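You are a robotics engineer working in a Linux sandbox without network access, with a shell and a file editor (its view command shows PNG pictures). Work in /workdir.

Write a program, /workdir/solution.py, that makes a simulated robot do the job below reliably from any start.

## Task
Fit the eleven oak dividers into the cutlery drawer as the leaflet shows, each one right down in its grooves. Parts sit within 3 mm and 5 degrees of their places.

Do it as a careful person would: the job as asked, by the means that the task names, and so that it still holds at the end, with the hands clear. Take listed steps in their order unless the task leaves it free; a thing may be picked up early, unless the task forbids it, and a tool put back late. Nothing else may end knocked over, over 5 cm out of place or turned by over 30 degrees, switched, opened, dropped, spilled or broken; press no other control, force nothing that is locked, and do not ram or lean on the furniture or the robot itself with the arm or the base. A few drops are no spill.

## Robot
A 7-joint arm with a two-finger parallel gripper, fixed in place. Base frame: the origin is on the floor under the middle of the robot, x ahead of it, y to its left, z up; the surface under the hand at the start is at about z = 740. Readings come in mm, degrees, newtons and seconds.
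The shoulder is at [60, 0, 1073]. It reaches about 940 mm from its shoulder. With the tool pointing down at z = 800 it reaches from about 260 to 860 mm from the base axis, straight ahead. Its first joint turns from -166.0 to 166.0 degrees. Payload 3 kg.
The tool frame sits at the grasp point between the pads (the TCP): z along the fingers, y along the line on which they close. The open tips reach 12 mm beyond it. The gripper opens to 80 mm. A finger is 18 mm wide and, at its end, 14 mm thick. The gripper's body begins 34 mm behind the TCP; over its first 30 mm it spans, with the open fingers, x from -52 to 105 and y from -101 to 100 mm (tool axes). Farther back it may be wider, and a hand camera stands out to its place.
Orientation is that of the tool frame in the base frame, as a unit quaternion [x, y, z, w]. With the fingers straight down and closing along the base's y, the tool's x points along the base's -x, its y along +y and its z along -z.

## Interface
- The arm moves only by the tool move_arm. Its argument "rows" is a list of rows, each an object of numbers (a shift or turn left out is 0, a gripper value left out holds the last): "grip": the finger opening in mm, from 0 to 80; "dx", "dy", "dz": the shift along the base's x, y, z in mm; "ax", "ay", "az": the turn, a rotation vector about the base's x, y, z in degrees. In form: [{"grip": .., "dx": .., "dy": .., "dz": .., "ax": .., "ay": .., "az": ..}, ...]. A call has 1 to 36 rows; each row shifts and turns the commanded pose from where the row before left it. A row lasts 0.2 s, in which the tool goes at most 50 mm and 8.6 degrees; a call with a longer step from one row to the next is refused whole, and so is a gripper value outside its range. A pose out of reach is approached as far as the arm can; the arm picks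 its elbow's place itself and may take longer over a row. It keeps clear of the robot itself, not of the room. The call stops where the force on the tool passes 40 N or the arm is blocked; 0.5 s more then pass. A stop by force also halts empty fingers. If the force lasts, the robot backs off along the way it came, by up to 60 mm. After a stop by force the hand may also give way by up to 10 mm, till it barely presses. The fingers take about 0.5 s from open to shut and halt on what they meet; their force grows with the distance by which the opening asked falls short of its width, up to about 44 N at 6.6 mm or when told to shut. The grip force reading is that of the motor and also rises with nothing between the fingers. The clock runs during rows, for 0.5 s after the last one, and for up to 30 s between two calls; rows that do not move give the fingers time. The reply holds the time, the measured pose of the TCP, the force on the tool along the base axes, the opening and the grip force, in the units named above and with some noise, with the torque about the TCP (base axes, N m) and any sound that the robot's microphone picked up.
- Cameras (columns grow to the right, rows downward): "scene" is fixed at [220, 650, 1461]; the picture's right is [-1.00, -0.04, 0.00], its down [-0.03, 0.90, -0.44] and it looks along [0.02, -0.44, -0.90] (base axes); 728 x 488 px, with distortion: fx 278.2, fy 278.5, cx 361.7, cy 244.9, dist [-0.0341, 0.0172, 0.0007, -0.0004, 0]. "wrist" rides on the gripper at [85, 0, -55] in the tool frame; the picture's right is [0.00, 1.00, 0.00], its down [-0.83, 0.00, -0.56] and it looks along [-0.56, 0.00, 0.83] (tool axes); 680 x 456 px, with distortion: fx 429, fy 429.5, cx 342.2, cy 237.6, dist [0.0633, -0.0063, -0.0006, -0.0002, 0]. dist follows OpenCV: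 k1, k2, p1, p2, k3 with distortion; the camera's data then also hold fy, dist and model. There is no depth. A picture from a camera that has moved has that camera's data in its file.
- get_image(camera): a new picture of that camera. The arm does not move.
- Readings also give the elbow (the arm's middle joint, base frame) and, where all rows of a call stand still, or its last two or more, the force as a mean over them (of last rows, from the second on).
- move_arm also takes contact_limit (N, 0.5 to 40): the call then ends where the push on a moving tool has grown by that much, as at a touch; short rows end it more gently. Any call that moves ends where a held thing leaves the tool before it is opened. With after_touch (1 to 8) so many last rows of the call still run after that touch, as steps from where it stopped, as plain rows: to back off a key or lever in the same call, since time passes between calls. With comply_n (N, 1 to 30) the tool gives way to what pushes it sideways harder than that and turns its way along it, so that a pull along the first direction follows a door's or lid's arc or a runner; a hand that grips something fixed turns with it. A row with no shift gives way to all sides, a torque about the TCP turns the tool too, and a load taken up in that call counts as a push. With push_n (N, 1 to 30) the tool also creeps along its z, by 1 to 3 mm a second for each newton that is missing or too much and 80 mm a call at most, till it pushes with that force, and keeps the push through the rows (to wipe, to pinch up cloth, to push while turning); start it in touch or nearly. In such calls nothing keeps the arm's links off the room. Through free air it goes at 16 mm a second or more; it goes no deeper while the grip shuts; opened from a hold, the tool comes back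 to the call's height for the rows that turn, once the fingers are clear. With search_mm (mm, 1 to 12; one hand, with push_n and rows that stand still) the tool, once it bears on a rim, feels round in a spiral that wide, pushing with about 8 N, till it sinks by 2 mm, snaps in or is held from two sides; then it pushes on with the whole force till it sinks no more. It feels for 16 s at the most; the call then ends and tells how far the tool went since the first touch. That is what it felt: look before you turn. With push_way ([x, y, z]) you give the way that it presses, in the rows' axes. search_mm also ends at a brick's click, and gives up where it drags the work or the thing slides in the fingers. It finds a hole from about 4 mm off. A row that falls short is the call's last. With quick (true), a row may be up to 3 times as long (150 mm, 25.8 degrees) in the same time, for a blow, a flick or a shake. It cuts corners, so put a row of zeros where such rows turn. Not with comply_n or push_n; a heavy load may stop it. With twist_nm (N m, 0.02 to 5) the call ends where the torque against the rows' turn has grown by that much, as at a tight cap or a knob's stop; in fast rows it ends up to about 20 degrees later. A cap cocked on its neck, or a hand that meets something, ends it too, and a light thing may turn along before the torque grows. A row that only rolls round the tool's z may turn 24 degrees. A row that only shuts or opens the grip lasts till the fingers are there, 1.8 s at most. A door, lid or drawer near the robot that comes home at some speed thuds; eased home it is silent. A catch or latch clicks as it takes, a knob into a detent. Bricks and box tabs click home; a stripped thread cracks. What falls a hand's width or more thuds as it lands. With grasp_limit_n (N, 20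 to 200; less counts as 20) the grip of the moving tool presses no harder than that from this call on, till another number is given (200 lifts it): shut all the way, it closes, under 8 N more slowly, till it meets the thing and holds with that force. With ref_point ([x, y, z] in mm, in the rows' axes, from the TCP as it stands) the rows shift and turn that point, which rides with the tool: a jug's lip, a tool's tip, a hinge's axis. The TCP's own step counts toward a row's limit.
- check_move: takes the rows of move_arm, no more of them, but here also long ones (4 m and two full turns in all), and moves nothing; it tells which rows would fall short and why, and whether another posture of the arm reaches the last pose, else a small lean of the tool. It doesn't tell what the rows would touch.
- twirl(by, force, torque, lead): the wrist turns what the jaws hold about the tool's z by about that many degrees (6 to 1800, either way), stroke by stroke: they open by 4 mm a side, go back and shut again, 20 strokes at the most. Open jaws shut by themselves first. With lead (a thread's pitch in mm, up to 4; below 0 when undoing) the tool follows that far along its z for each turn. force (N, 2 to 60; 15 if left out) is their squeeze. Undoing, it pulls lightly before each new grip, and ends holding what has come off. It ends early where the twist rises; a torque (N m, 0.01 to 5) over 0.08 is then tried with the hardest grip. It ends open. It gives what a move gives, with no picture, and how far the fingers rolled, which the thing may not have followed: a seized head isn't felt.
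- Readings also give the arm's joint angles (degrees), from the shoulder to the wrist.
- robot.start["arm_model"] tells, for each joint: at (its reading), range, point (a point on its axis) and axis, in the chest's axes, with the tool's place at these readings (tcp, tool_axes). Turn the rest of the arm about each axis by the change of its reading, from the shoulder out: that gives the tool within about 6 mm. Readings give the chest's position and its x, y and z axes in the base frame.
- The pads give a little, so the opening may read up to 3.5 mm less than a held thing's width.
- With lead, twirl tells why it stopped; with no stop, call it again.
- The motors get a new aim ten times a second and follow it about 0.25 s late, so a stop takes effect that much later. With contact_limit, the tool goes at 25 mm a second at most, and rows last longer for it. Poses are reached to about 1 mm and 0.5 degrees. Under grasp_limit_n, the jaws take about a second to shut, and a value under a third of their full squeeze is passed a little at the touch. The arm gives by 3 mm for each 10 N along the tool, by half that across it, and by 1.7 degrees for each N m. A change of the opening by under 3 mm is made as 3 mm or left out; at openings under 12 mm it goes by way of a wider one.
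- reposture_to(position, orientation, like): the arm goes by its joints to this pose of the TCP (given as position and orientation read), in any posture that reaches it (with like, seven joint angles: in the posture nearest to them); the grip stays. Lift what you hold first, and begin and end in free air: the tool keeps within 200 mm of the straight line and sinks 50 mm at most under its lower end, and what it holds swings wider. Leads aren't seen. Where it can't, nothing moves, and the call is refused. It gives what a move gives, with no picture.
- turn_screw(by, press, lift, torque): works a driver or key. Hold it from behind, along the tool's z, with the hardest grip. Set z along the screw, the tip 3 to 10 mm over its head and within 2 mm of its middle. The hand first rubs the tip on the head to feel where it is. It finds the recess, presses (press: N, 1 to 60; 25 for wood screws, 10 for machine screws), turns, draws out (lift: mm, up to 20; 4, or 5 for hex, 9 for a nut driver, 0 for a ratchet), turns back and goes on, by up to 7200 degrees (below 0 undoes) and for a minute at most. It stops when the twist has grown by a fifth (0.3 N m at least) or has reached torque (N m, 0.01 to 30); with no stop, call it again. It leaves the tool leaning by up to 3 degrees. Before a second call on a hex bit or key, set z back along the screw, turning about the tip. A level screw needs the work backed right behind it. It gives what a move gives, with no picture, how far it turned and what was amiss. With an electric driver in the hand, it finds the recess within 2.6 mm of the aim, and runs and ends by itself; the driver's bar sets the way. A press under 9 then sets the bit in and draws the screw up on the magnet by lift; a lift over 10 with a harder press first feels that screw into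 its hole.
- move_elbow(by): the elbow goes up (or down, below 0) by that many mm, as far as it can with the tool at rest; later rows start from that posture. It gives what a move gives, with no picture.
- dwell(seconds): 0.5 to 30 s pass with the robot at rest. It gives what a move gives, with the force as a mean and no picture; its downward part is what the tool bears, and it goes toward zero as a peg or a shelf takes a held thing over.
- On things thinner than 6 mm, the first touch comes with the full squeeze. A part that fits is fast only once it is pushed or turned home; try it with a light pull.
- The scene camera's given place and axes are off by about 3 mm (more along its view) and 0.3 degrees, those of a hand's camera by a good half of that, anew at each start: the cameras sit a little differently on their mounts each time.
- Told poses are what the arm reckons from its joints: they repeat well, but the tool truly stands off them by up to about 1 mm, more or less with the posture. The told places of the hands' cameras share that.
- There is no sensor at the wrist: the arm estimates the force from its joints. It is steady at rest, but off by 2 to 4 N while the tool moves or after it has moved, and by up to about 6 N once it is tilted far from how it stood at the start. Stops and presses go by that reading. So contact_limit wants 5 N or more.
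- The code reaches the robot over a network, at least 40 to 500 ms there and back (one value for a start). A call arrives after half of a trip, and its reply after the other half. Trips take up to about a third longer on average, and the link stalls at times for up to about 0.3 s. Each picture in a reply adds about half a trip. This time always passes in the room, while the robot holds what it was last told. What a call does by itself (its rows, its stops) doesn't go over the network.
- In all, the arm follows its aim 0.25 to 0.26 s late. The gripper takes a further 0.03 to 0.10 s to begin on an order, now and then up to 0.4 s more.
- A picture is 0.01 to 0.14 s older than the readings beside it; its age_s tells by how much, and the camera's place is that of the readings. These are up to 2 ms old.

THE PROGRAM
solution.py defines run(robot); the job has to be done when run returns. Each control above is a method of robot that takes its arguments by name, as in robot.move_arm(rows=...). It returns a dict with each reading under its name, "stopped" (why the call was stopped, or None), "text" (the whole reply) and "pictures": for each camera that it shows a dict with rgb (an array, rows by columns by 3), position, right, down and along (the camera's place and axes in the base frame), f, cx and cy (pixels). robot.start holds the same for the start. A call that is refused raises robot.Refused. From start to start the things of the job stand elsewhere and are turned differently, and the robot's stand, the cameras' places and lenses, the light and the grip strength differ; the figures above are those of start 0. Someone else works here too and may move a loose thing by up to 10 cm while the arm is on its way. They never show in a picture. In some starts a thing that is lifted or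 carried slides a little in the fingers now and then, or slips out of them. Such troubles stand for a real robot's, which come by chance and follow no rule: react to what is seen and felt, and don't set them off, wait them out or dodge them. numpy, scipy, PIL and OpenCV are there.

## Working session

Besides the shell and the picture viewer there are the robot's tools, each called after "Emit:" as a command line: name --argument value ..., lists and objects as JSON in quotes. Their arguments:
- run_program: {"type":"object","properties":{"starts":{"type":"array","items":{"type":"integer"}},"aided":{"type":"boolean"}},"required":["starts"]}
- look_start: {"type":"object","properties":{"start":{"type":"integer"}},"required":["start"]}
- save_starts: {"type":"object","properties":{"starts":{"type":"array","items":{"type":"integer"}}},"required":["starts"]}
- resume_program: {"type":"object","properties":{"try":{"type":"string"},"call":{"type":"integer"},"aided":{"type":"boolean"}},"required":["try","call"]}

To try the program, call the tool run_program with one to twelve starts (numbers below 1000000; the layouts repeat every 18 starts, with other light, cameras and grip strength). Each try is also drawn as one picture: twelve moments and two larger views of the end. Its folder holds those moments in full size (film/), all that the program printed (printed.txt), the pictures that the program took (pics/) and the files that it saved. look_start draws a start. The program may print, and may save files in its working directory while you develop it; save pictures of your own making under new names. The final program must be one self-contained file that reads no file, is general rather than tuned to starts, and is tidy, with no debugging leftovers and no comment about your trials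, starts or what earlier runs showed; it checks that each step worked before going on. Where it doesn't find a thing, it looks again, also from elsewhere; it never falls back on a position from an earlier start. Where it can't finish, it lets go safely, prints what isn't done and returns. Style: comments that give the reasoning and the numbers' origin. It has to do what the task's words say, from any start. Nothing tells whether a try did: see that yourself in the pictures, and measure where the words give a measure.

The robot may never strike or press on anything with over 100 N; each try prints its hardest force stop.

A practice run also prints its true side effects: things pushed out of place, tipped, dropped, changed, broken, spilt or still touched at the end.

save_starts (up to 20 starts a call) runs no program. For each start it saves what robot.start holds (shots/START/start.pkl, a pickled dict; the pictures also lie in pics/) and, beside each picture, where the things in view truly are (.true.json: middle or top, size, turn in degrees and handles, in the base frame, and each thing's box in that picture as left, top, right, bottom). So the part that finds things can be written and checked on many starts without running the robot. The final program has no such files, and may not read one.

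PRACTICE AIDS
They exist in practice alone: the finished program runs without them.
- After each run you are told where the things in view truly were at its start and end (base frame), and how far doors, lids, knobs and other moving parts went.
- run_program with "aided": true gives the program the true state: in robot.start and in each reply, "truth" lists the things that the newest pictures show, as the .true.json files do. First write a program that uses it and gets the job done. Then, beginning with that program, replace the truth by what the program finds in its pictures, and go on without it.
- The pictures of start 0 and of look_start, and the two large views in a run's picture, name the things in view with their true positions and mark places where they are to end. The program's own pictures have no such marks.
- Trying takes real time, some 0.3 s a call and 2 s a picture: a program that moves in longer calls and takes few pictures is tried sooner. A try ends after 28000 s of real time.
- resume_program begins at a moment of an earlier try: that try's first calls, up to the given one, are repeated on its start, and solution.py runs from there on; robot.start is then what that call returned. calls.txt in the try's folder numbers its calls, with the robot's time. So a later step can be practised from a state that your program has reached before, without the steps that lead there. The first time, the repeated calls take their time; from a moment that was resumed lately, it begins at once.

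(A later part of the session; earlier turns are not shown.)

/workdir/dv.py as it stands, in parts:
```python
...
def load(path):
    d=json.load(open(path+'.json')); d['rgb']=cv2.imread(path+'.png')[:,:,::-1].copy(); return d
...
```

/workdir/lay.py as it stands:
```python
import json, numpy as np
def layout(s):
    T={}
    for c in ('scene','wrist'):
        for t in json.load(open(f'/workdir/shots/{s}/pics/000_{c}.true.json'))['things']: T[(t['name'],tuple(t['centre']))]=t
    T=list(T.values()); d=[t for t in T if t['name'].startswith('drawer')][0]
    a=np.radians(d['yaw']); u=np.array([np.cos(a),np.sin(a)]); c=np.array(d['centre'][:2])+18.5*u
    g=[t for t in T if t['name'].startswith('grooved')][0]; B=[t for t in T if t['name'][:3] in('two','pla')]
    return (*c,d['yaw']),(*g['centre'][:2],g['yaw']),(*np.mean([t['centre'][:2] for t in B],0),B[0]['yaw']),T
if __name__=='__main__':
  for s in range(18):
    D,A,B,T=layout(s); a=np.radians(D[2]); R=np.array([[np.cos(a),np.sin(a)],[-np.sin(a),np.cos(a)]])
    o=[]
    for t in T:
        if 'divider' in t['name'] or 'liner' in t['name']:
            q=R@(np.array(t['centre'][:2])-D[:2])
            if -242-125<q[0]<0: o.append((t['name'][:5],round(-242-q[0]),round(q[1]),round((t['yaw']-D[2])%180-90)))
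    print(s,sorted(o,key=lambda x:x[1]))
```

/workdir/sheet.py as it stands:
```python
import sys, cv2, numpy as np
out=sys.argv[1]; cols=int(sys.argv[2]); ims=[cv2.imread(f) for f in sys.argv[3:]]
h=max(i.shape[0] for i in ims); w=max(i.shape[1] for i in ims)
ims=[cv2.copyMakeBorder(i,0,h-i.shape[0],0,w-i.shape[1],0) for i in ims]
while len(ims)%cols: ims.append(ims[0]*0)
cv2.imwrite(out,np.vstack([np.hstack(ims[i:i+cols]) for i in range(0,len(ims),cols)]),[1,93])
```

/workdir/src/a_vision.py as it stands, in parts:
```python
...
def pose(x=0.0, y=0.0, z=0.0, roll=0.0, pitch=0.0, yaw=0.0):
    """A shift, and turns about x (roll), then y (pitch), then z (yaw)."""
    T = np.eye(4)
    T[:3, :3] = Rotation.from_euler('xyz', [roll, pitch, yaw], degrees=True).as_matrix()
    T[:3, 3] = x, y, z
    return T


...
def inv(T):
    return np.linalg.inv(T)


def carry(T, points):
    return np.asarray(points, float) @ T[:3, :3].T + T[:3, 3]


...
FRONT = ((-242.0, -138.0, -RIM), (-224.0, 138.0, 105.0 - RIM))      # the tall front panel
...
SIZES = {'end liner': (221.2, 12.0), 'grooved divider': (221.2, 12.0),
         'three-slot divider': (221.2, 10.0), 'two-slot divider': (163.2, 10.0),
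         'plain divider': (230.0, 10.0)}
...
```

View /workdir/start0/pics/000_scene.png

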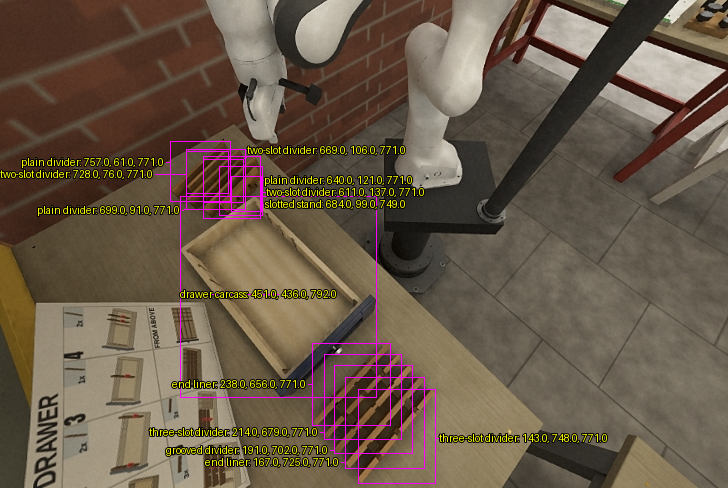

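```bash
cd /workdir && ls data/007_start7 data/008_start9 v | head -80; python sheet.py v/s.jpg 3 $(ls data/008_start9/*wrist.png | tail -9); cat data/008_start9/$(ls data/008_start9 | grep json | tail -1); python -c "
import pickle
s=pickle.load(open('shots/0/start.pkl','rb'))
print(s.keys()); print(s['arm_model']); print(s['pictures']['wrist'].keys()); print(s.get('text'))"
```

```text
data/007_start7:
000_scene.json
000_scene.png
000_wrist.json
000_wrist.png
005_wrist.json
005_wrist.png
008_wrist.json
008_wrist.png
014_wrist.json
014_wrist.png
016_wrist.json
016_wrist.png
019_wrist.json
019_wrist.png
021_wrist.json
021_wrist.png
033_wrist.json
033_wrist.png
035_wrist.json
035_wrist.png
037_wrist.json
037_wrist.png
048_wrist.json
048_wrist.png
056_wrist.json
056_wrist.png

data/008_start9:
000_scene.json
000_scene.png
000_wrist.json
000_wrist.png
002_wrist.json
002_wrist.png
005_wrist.json
005_wrist.png
007_wrist.json
007_wrist.png
009_wrist.json
009_wrist.png
012_wrist.json
012_wrist.png
014_wrist.json
014_wrist.png
016_wrist.json
016_wrist.png
019_wrist.json
019_wrist.png
021_wrist.json
021_wrist.png

v:
a.jpg
a.png
b.jpg
c.jpg
scenes0.jpg
scenes1.jpg
scenes2.jpg
{"position": [720.4, -31.0, 1023.8], "right": [-0.8101, 0.5863, -0.0031], "down": [0.4593, 0.6378, 0.6182], "along": [0.3645, 0.4994, -0.786], "f": 429.0, "cx": 342.2, "cy": 237.6, "fy": 429.5, "dist": [0.0633, -0.0063, -0.0006, -0.0002, 0], "model": "radial", "age_s": 0.022}dict_keys(['stopped', 'text', 'time_s', 'position', 'orientation', 'wrist_force', 'moment', 'width', 'grasp_force', 'joint angles', 'elbow', 'chest position', 'chest axes', 'pictures', 'arm_model'])
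{'at': [19.47, -24.74, 2.05, 149.32, 1.05, 55.45, 20.7], 'range': [[-164.0, 164.0], [-99.0, 99.0], [-164.0, 164.0], [6.0, 174.0], [-164.0, 164.0], [-33.0, 179.0], [-209.0, 119.0]], 'point': [[60.0, 0.0, 0.0], [60.0, 0.0, 0.0], [-64.7, -44.1, 287.0], [4.9, -16.3, 321.5], [343.8, 113.6, 171.4], [343.8, 113.6, 171.4], [426.1, 144.7, 64.4]], 'axis': [[0.0, 0.0, 1.0], [-0.3334, 0.9428, 0.0], [-0.3946, -0.1395, 0.9082], [-0.3637, 0.9314, -0.0149], [0.7699, 0.2916, -0.5677], [-0.3541, 0.9352, 0.0001], [-0.0007, -0.0001, -1.0]], 'slides': [False, False, False, False, False, False, False], 'tcp': [426.0, 144.7, -35.6], 'tool_axes': [[-1.0, -0.0007, 0.0007], [-0.0007, 1.0, -0.0001], [-0.0007, -0.0001, -1.0]]}
dict_keys(['position', 'right', 'down', 'along', 'f', 'cx', 'cy', 'fy', 'dist', 'model', 'age_s', 'rgb'])
time_s: 0.0
position: [426.0, 144.8, 1037.3]
orientation: [0.0, 1.0, 0.0, 0.0]
wrist_force: [0.0, 0.0, 0.0]
moment: [0.0, 0.0, 0.0]
width: 80.1
grasp_force: 0.1
joint angles: [19.5, -24.7, 2.0, 149.3, 1.0, 55.4, 20.7]
elbow: [5.0, -16.1, 1394.9]
chest position: [0.2, 0.0, 1073.0]
chest axes: [[1.0, 0.0, 0.0], [0.0, 1.0, 0.0], [0.0, 0.0, 1.0]]
```

View /workdir/v/s.jpg

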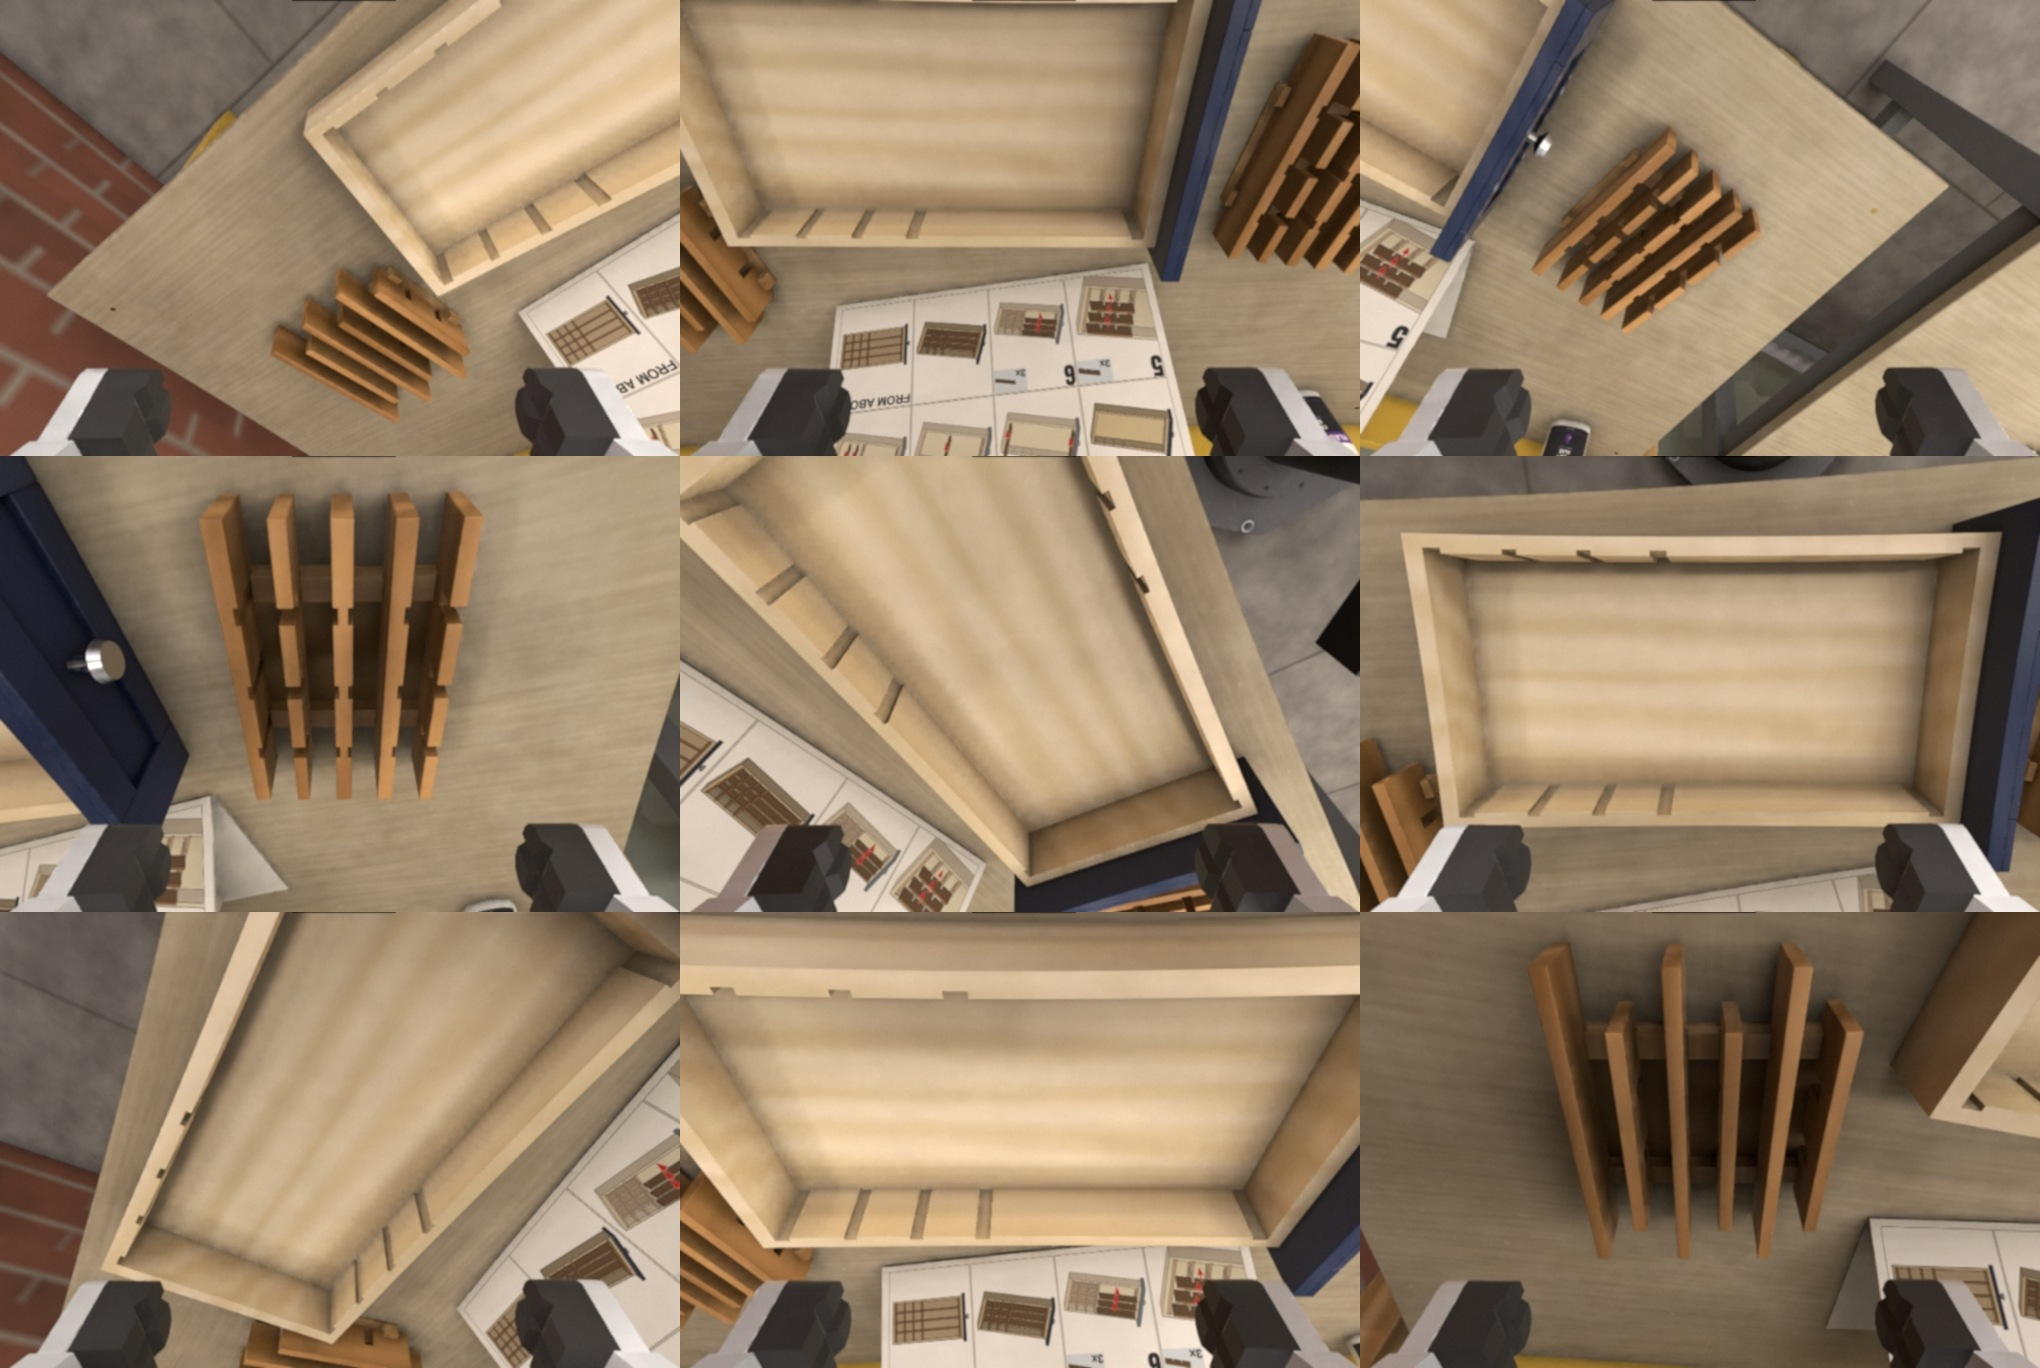

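```bash
cd /workdir && python sheet.py v/s2.jpg 3 $(ls data/007_start7/*wrist.png | sed -n '2,10p')
```

```text
(no output)
```

View /workdir/v/s2.jpg

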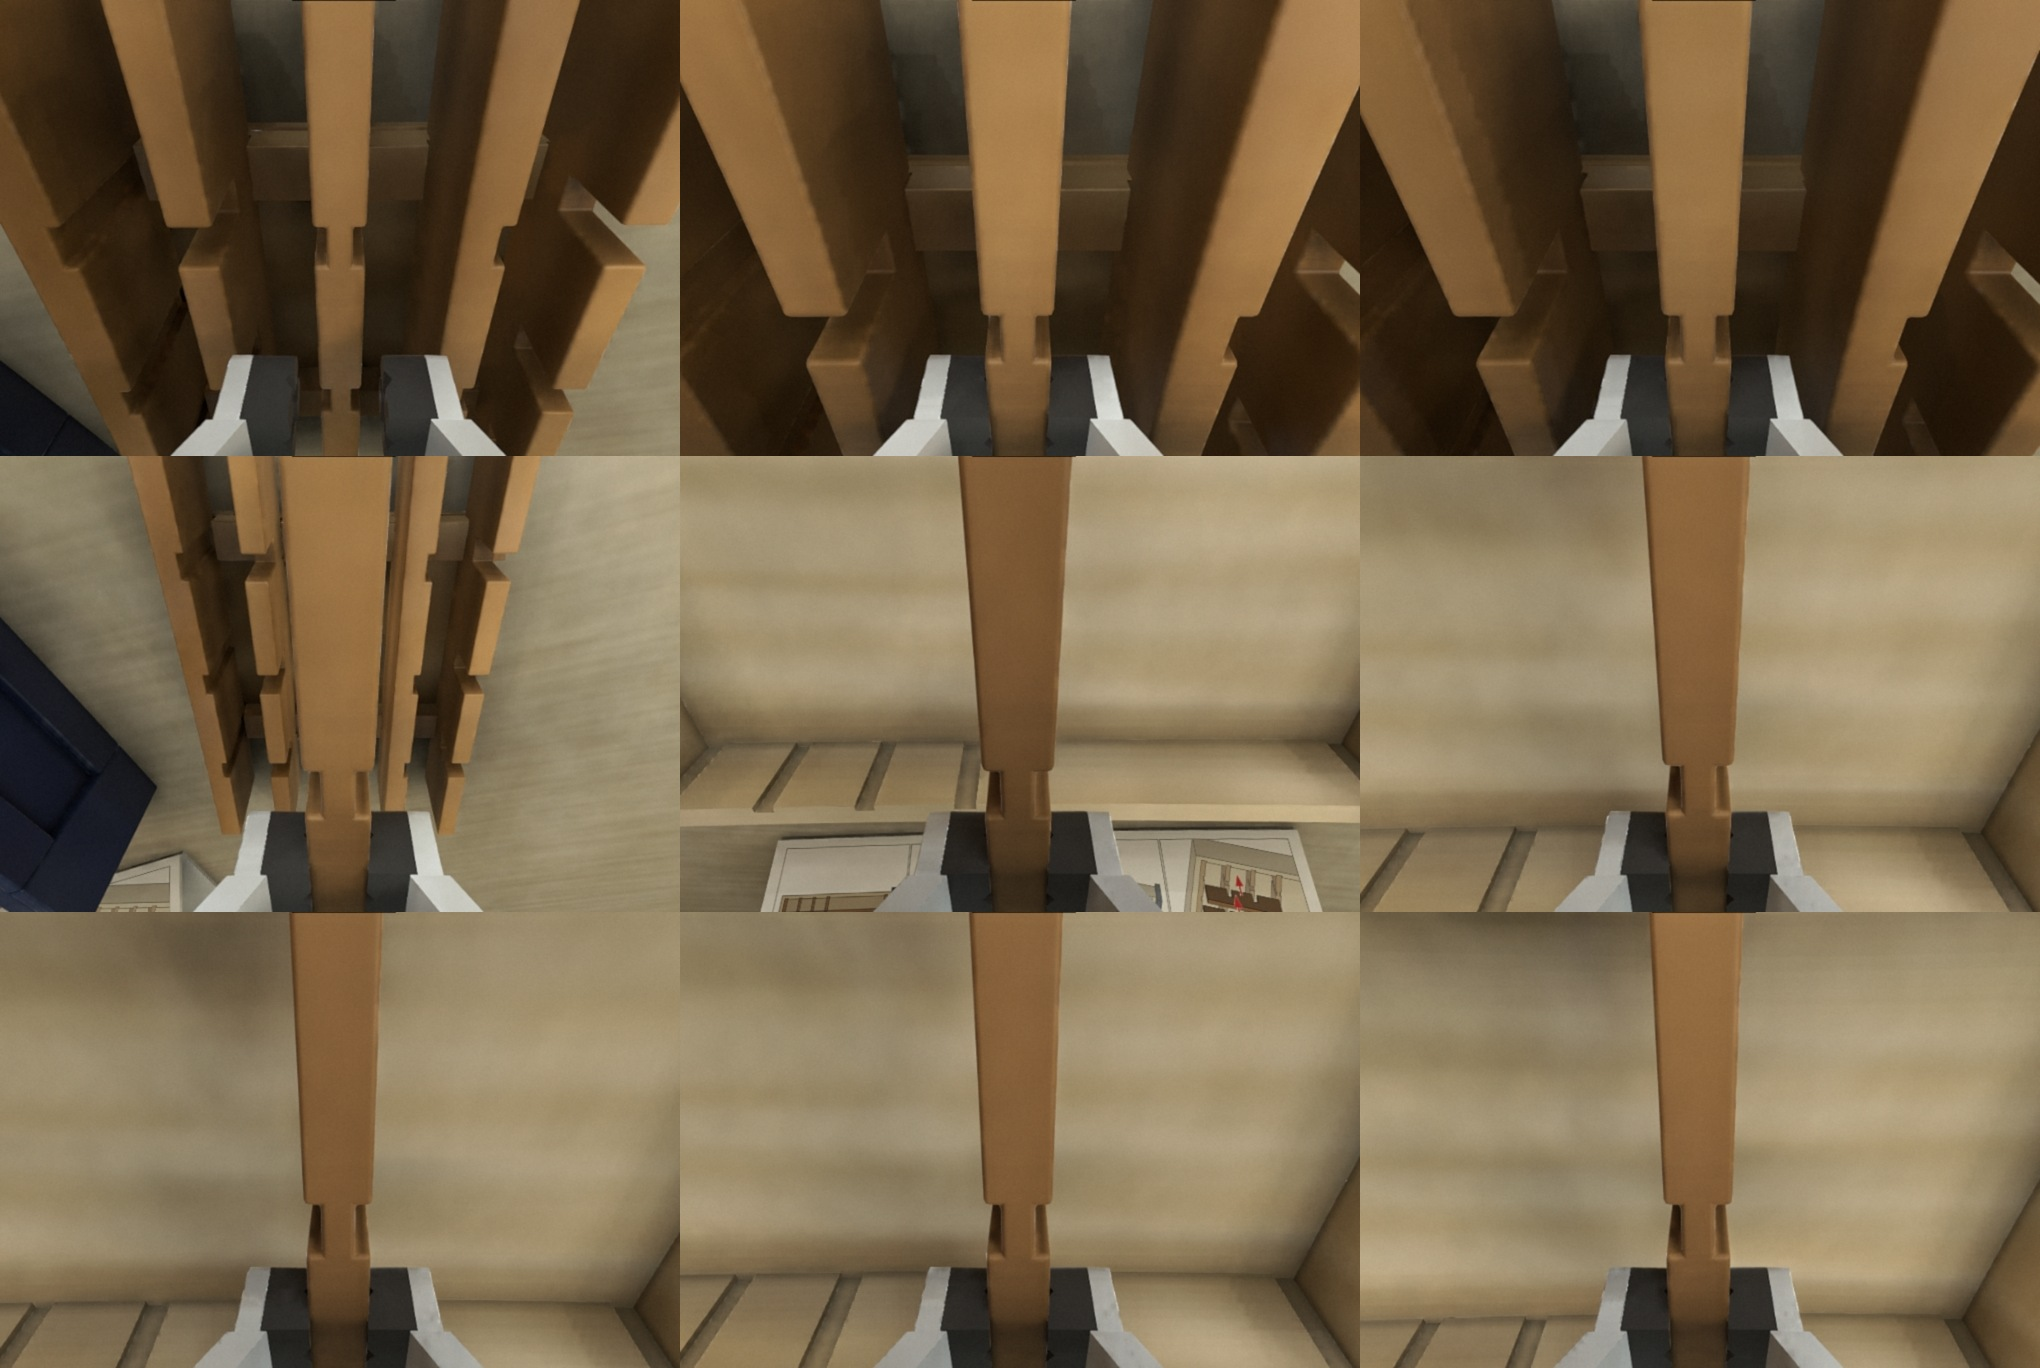

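```bash
cd /workdir && cat > /tmp/c.py <<'E'
import sys,pickle; sys.path[:0]=['/workdir','/workdir/src']
from a_vision import *
from lay import layout
np.set_printoptions(precision=1,suppress=True,linewidth=200)
DOWN=pose(pitch=180)
HAND=np.array([(x,y,-np.interp(abs(y),(88,98,102),(34,41,50))) for x in range(-32,33,8) for y in range(-102,103,6)],float)
def dist(P,b): return np.linalg.norm(np.maximum(np.maximum(np.array(b[0])-P,P-np.array(b[1])),0),axis=1).min()
def reach(T,sh):
    w=T[:3,3]-207*T[:3,2]-sh; a=w@T[:3,2]; return np.hypot(a,np.linalg.norm(w-a*T[:3,2])-88)
for s in range(18):
    st=pickle.load(open(f'shots/{s}/start.pkl','rb')); sh=np.array(st['chest position'])+st['arm_model']['point'][0]
    D,A,B,T=layout(s); Dp=pose(D[0],D[1],808,yaw=D[2]); o=[]; wall=[]
    for t in T:
        if t['name'] in SIZES:
            y=t['yaw']; c=np.array(t['centre'][:2])
            if np.cos(np.radians(y))*(c[0]-60)+np.sin(np.radians(y))*c[1]<0: y+=180
            Bp=pose(*c,796,yaw=y); off=SIZES[t['name']][0]/2-72
            for b in (0,5,10,15,20):
                G=Bp@pose(-off,0,-4)@pose(pitch=-b)@DOWN
                if reach(G,sh)<705: break
            need=0
            sg=np.sign((inv(Bp)@Dp)[1,3])
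            while dist(carry(inv(Dp)@G@pose(y=-sg*need),HAND),FRONT)<5: need+=1
            if need or b: o.append(f"{t['name'][:3]} b{b} n{need}")
            wall.append((carry(G,HAND)[:,:2]@[.731,-.682]).max())
    print(s,sh,np.array(st['position']),round(max(wall)),len(wall),o)
E
python /tmp/c.py; python -c "
import json
print(json.load(open('/workdir/shots/9/pics/000_scene.true.json')))" | cut -c1-2500; cat runs/007_start7/calls.txt | head -20 | cut -c1-260
```

```text
0 [  60.2    0.  1073. ] [ 426.   144.8 1037.3] 630 11 ['end b0 n25']
1 [  60.     0.1 1073.2] [ 528.1  -97.1 1064.3] 727 11 []
2 [  60.2    0.1 1072.9] [ 165.6  371.9 1072.4] 643 11 ['end b0 n18']
3 [  59.9   -0.1 1073.1] [ 374.8  415.8 1052.4] 734 11 ['end b0 n32', 'two b5 n0']
4 [  59.8    0.  1072.9] [ 426.1  215.7 1047.2] 577 11 []
5 [  60.    -0.2 1073. ] [ 480.    69.3 1105.6] 636 11 ['end b0 n6']
6 [  60.    -0.1 1073. ] [ 332.2  344.3 1086.5] 720 11 ['end b0 n34']
7 [  59.9    0.  1073.1] [  27.4  414.2 1009.1] 608 11 ['end b0 n3']
8 [  59.9    0.  1072.9] [ 473.2  108.1 1009.2] 577 11 ['end b0 n17']
9 [  59.9    0.1 1072.9] [ 310.9  465.5 1090.3] 719 11 ['end b0 n14', 'two b10 n0', 'pla b10 n0']
10 [  60.    0. 1073.] [ 241.   414.2 1034.3] 588 11 ['thr b10 n0', 'two b0 n39', 'pla b0 n6']
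11 [  59.9    0.  1073.1] [ 384.2   63.9 1095.6] 452 11 ['end b0 n23', 'thr b15 n0']
12 [  60.     0.1 1072.9] [ 506.7   54.3 1066.1] 677 11 []
13 [  59.9    0.1 1072.9] [ 511.    42.3 1017.1] 542 11 []
14 [  60.    -0.1 1072.9] [ 411.9  -38.2 1042.5] 646 11 ['two b0 n13']
15 [  60.1    0.  1072.9] [ 411.   153.6 1029. ] 656 11 ['two b0 n24', 'pla b10 n0']
16 [  60.1    0.  1073. ] [ 376.2  306.5 1083.5] 560 11 ['end b0 n35', 'thr b0 n2', 'two b5 n0']
17 [  60.     0.1 1073.1] [  37.5  540.6 1065.1] 502 11 ['end b0 n7']
{'time_s': 0.0, 'things': [{'name': 'drawer carcass', 'centre': [448.0, 265.0, 792.0], 'size': [484.0, 276.0, 105.0], 'yaw': -48.0, 'tilt': 0, 'foot_top_z': [740.0, 845.0], 'box': [411, 200, 557, 401]}, {'name': 'end liner', 'centre': [211.0, 607.0, 771.0], 'size': [221.0, 12.0, 50.0], 'yaw': 33.0, 'tilt': 0, 'foot_top_z': [746.0, 796.0], 'box': [351, 344, 415, 445]}, {'name': 'end liner', 'centre': [265.0, 524.0, 771.0], 'size': [221.0, 12.0, 50.0], 'yaw': 33.0, 'tilt': 0, 'foot_top_z': [746.0, 796.0], 'box': [385, 320, 453, 414]}, {'name': 'grooved divider', 'centre': [229.0, 579.0, 771.0], 'size': [221.0, 12.0, 50.0], 'yaw': 33.0, 'tilt': 0, 'foot_top_z': [746.0, 796.0], 'box': [363, 336, 428, 435]}, {'name': 'three-slot divider', 'centre': [192.0, 634.0, 771.0], 'size': [221.0, 10.0, 50.0], 'yaw': 33.0, 'tilt': 0, 'foot_top_z': [746.0, 796.0], 'box': [339, 352, 401, 457]}, {'name': 'three-slot divider', 'centre': [247.0, 552.0, 771.0], 'size': [221.0, 10.0, 50.0], 'yaw': 33.0, 'tilt': 0, 'foot_top_z': [746.0, 796.0], 'box': [375, 329, 440, 424]}, {'name': 'two-slot divider', 'centre': [759.0, 162.0, 771.0], 'size': [163.0, 10.0, 50.0], 'yaw': 54.0, 'tilt': 0, 'foot_top_z': [746.0, 796.0], 'box': [493, 172, 552, 208]}, {'name': 'two-slot divider', 'centre':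 [813.0, 124.0, 771.0], 'size': [163.0, 10.0, 50.0], 'yaw': 54.0, 'tilt': 0, 'foot_top_z': [746.0, 796.0], 'box': [505, 159, 560, 191]}, {'name': 'two-slot divider', 'centre': [866.0, 85.0, 771.0], 'size': [163.0, 10.0, 50.0], 'yaw': 54.0, 'tilt': 0, 'foot_top_z': [746.0, 796.0], 'box': [513, 147, 567, 177]}, {'name': 'plain divider', 'centre': [786.0, 143.0, 771.0], 'size': [230.0, 10.0, 50.0], 'yaw': 54.0, 'tilt': 0, 'foot_top_z': [746.0, 796.0], 'box': [488, 161, 567, 208]}, {'name': 'plain divider', 'centre': [840.0, 104.0, 771.0], 'size': [230.0, 10.0, 50.0], 'yaw': 54.0, 'tilt': 0, 'foot_top_z': [746.0, 796.0], 'box': [496, 149, 574, 194]}, {'name': 'plain divider', 'centre': [893.0, 66.0, 771.0], 'size': [230.0, 10.0, 50.0], 'yaw': 54.0, 'tilt': 0, 'foot_top_z': [746.0, 796.0], 'box': [504, 137, 580, 180]}, {'name': 'slotted stand', 'centre': [229.0, 579.0, 749.0], 'size': [160.0, 132.0, 18.0], 'yaw': -57.0, 'tilt': 0, 'foot_top_z': [740.0, 758.0], 'box': [347, 339, 437, 433]}, {'name': 'leaflet', 'centre': [665.0, 507.0, 873.0], 'size': [420.0, 193.0, 265.0], 'yaw': -38.0, 'tilt': 0, 'foot_top_z': [740.0, 1005.0], 'box': [340, 98, 473, 293]}]}
1 2.6 s move_arm
2 4.0 s move_arm
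3 5.6 s move_arm
4 5.8 s get_image
5 7.1 s move_arm
6 8.5 s move_arm
7 8.8 s get_image
8 10.0 s move_arm
9 11.2 s move_arm
10 12.4 s move_arm
11 13.6 s move_arm
12 13.8 s get_image
13 15.9 s move_arm
14 16.2 s get_image
15 19.4 s move_arm
16 19.7 s get_image
17 21.4 s move_arm
18 21.6 s get_image
19 23.1 s move_arm
20 24.1 s move_arm
```

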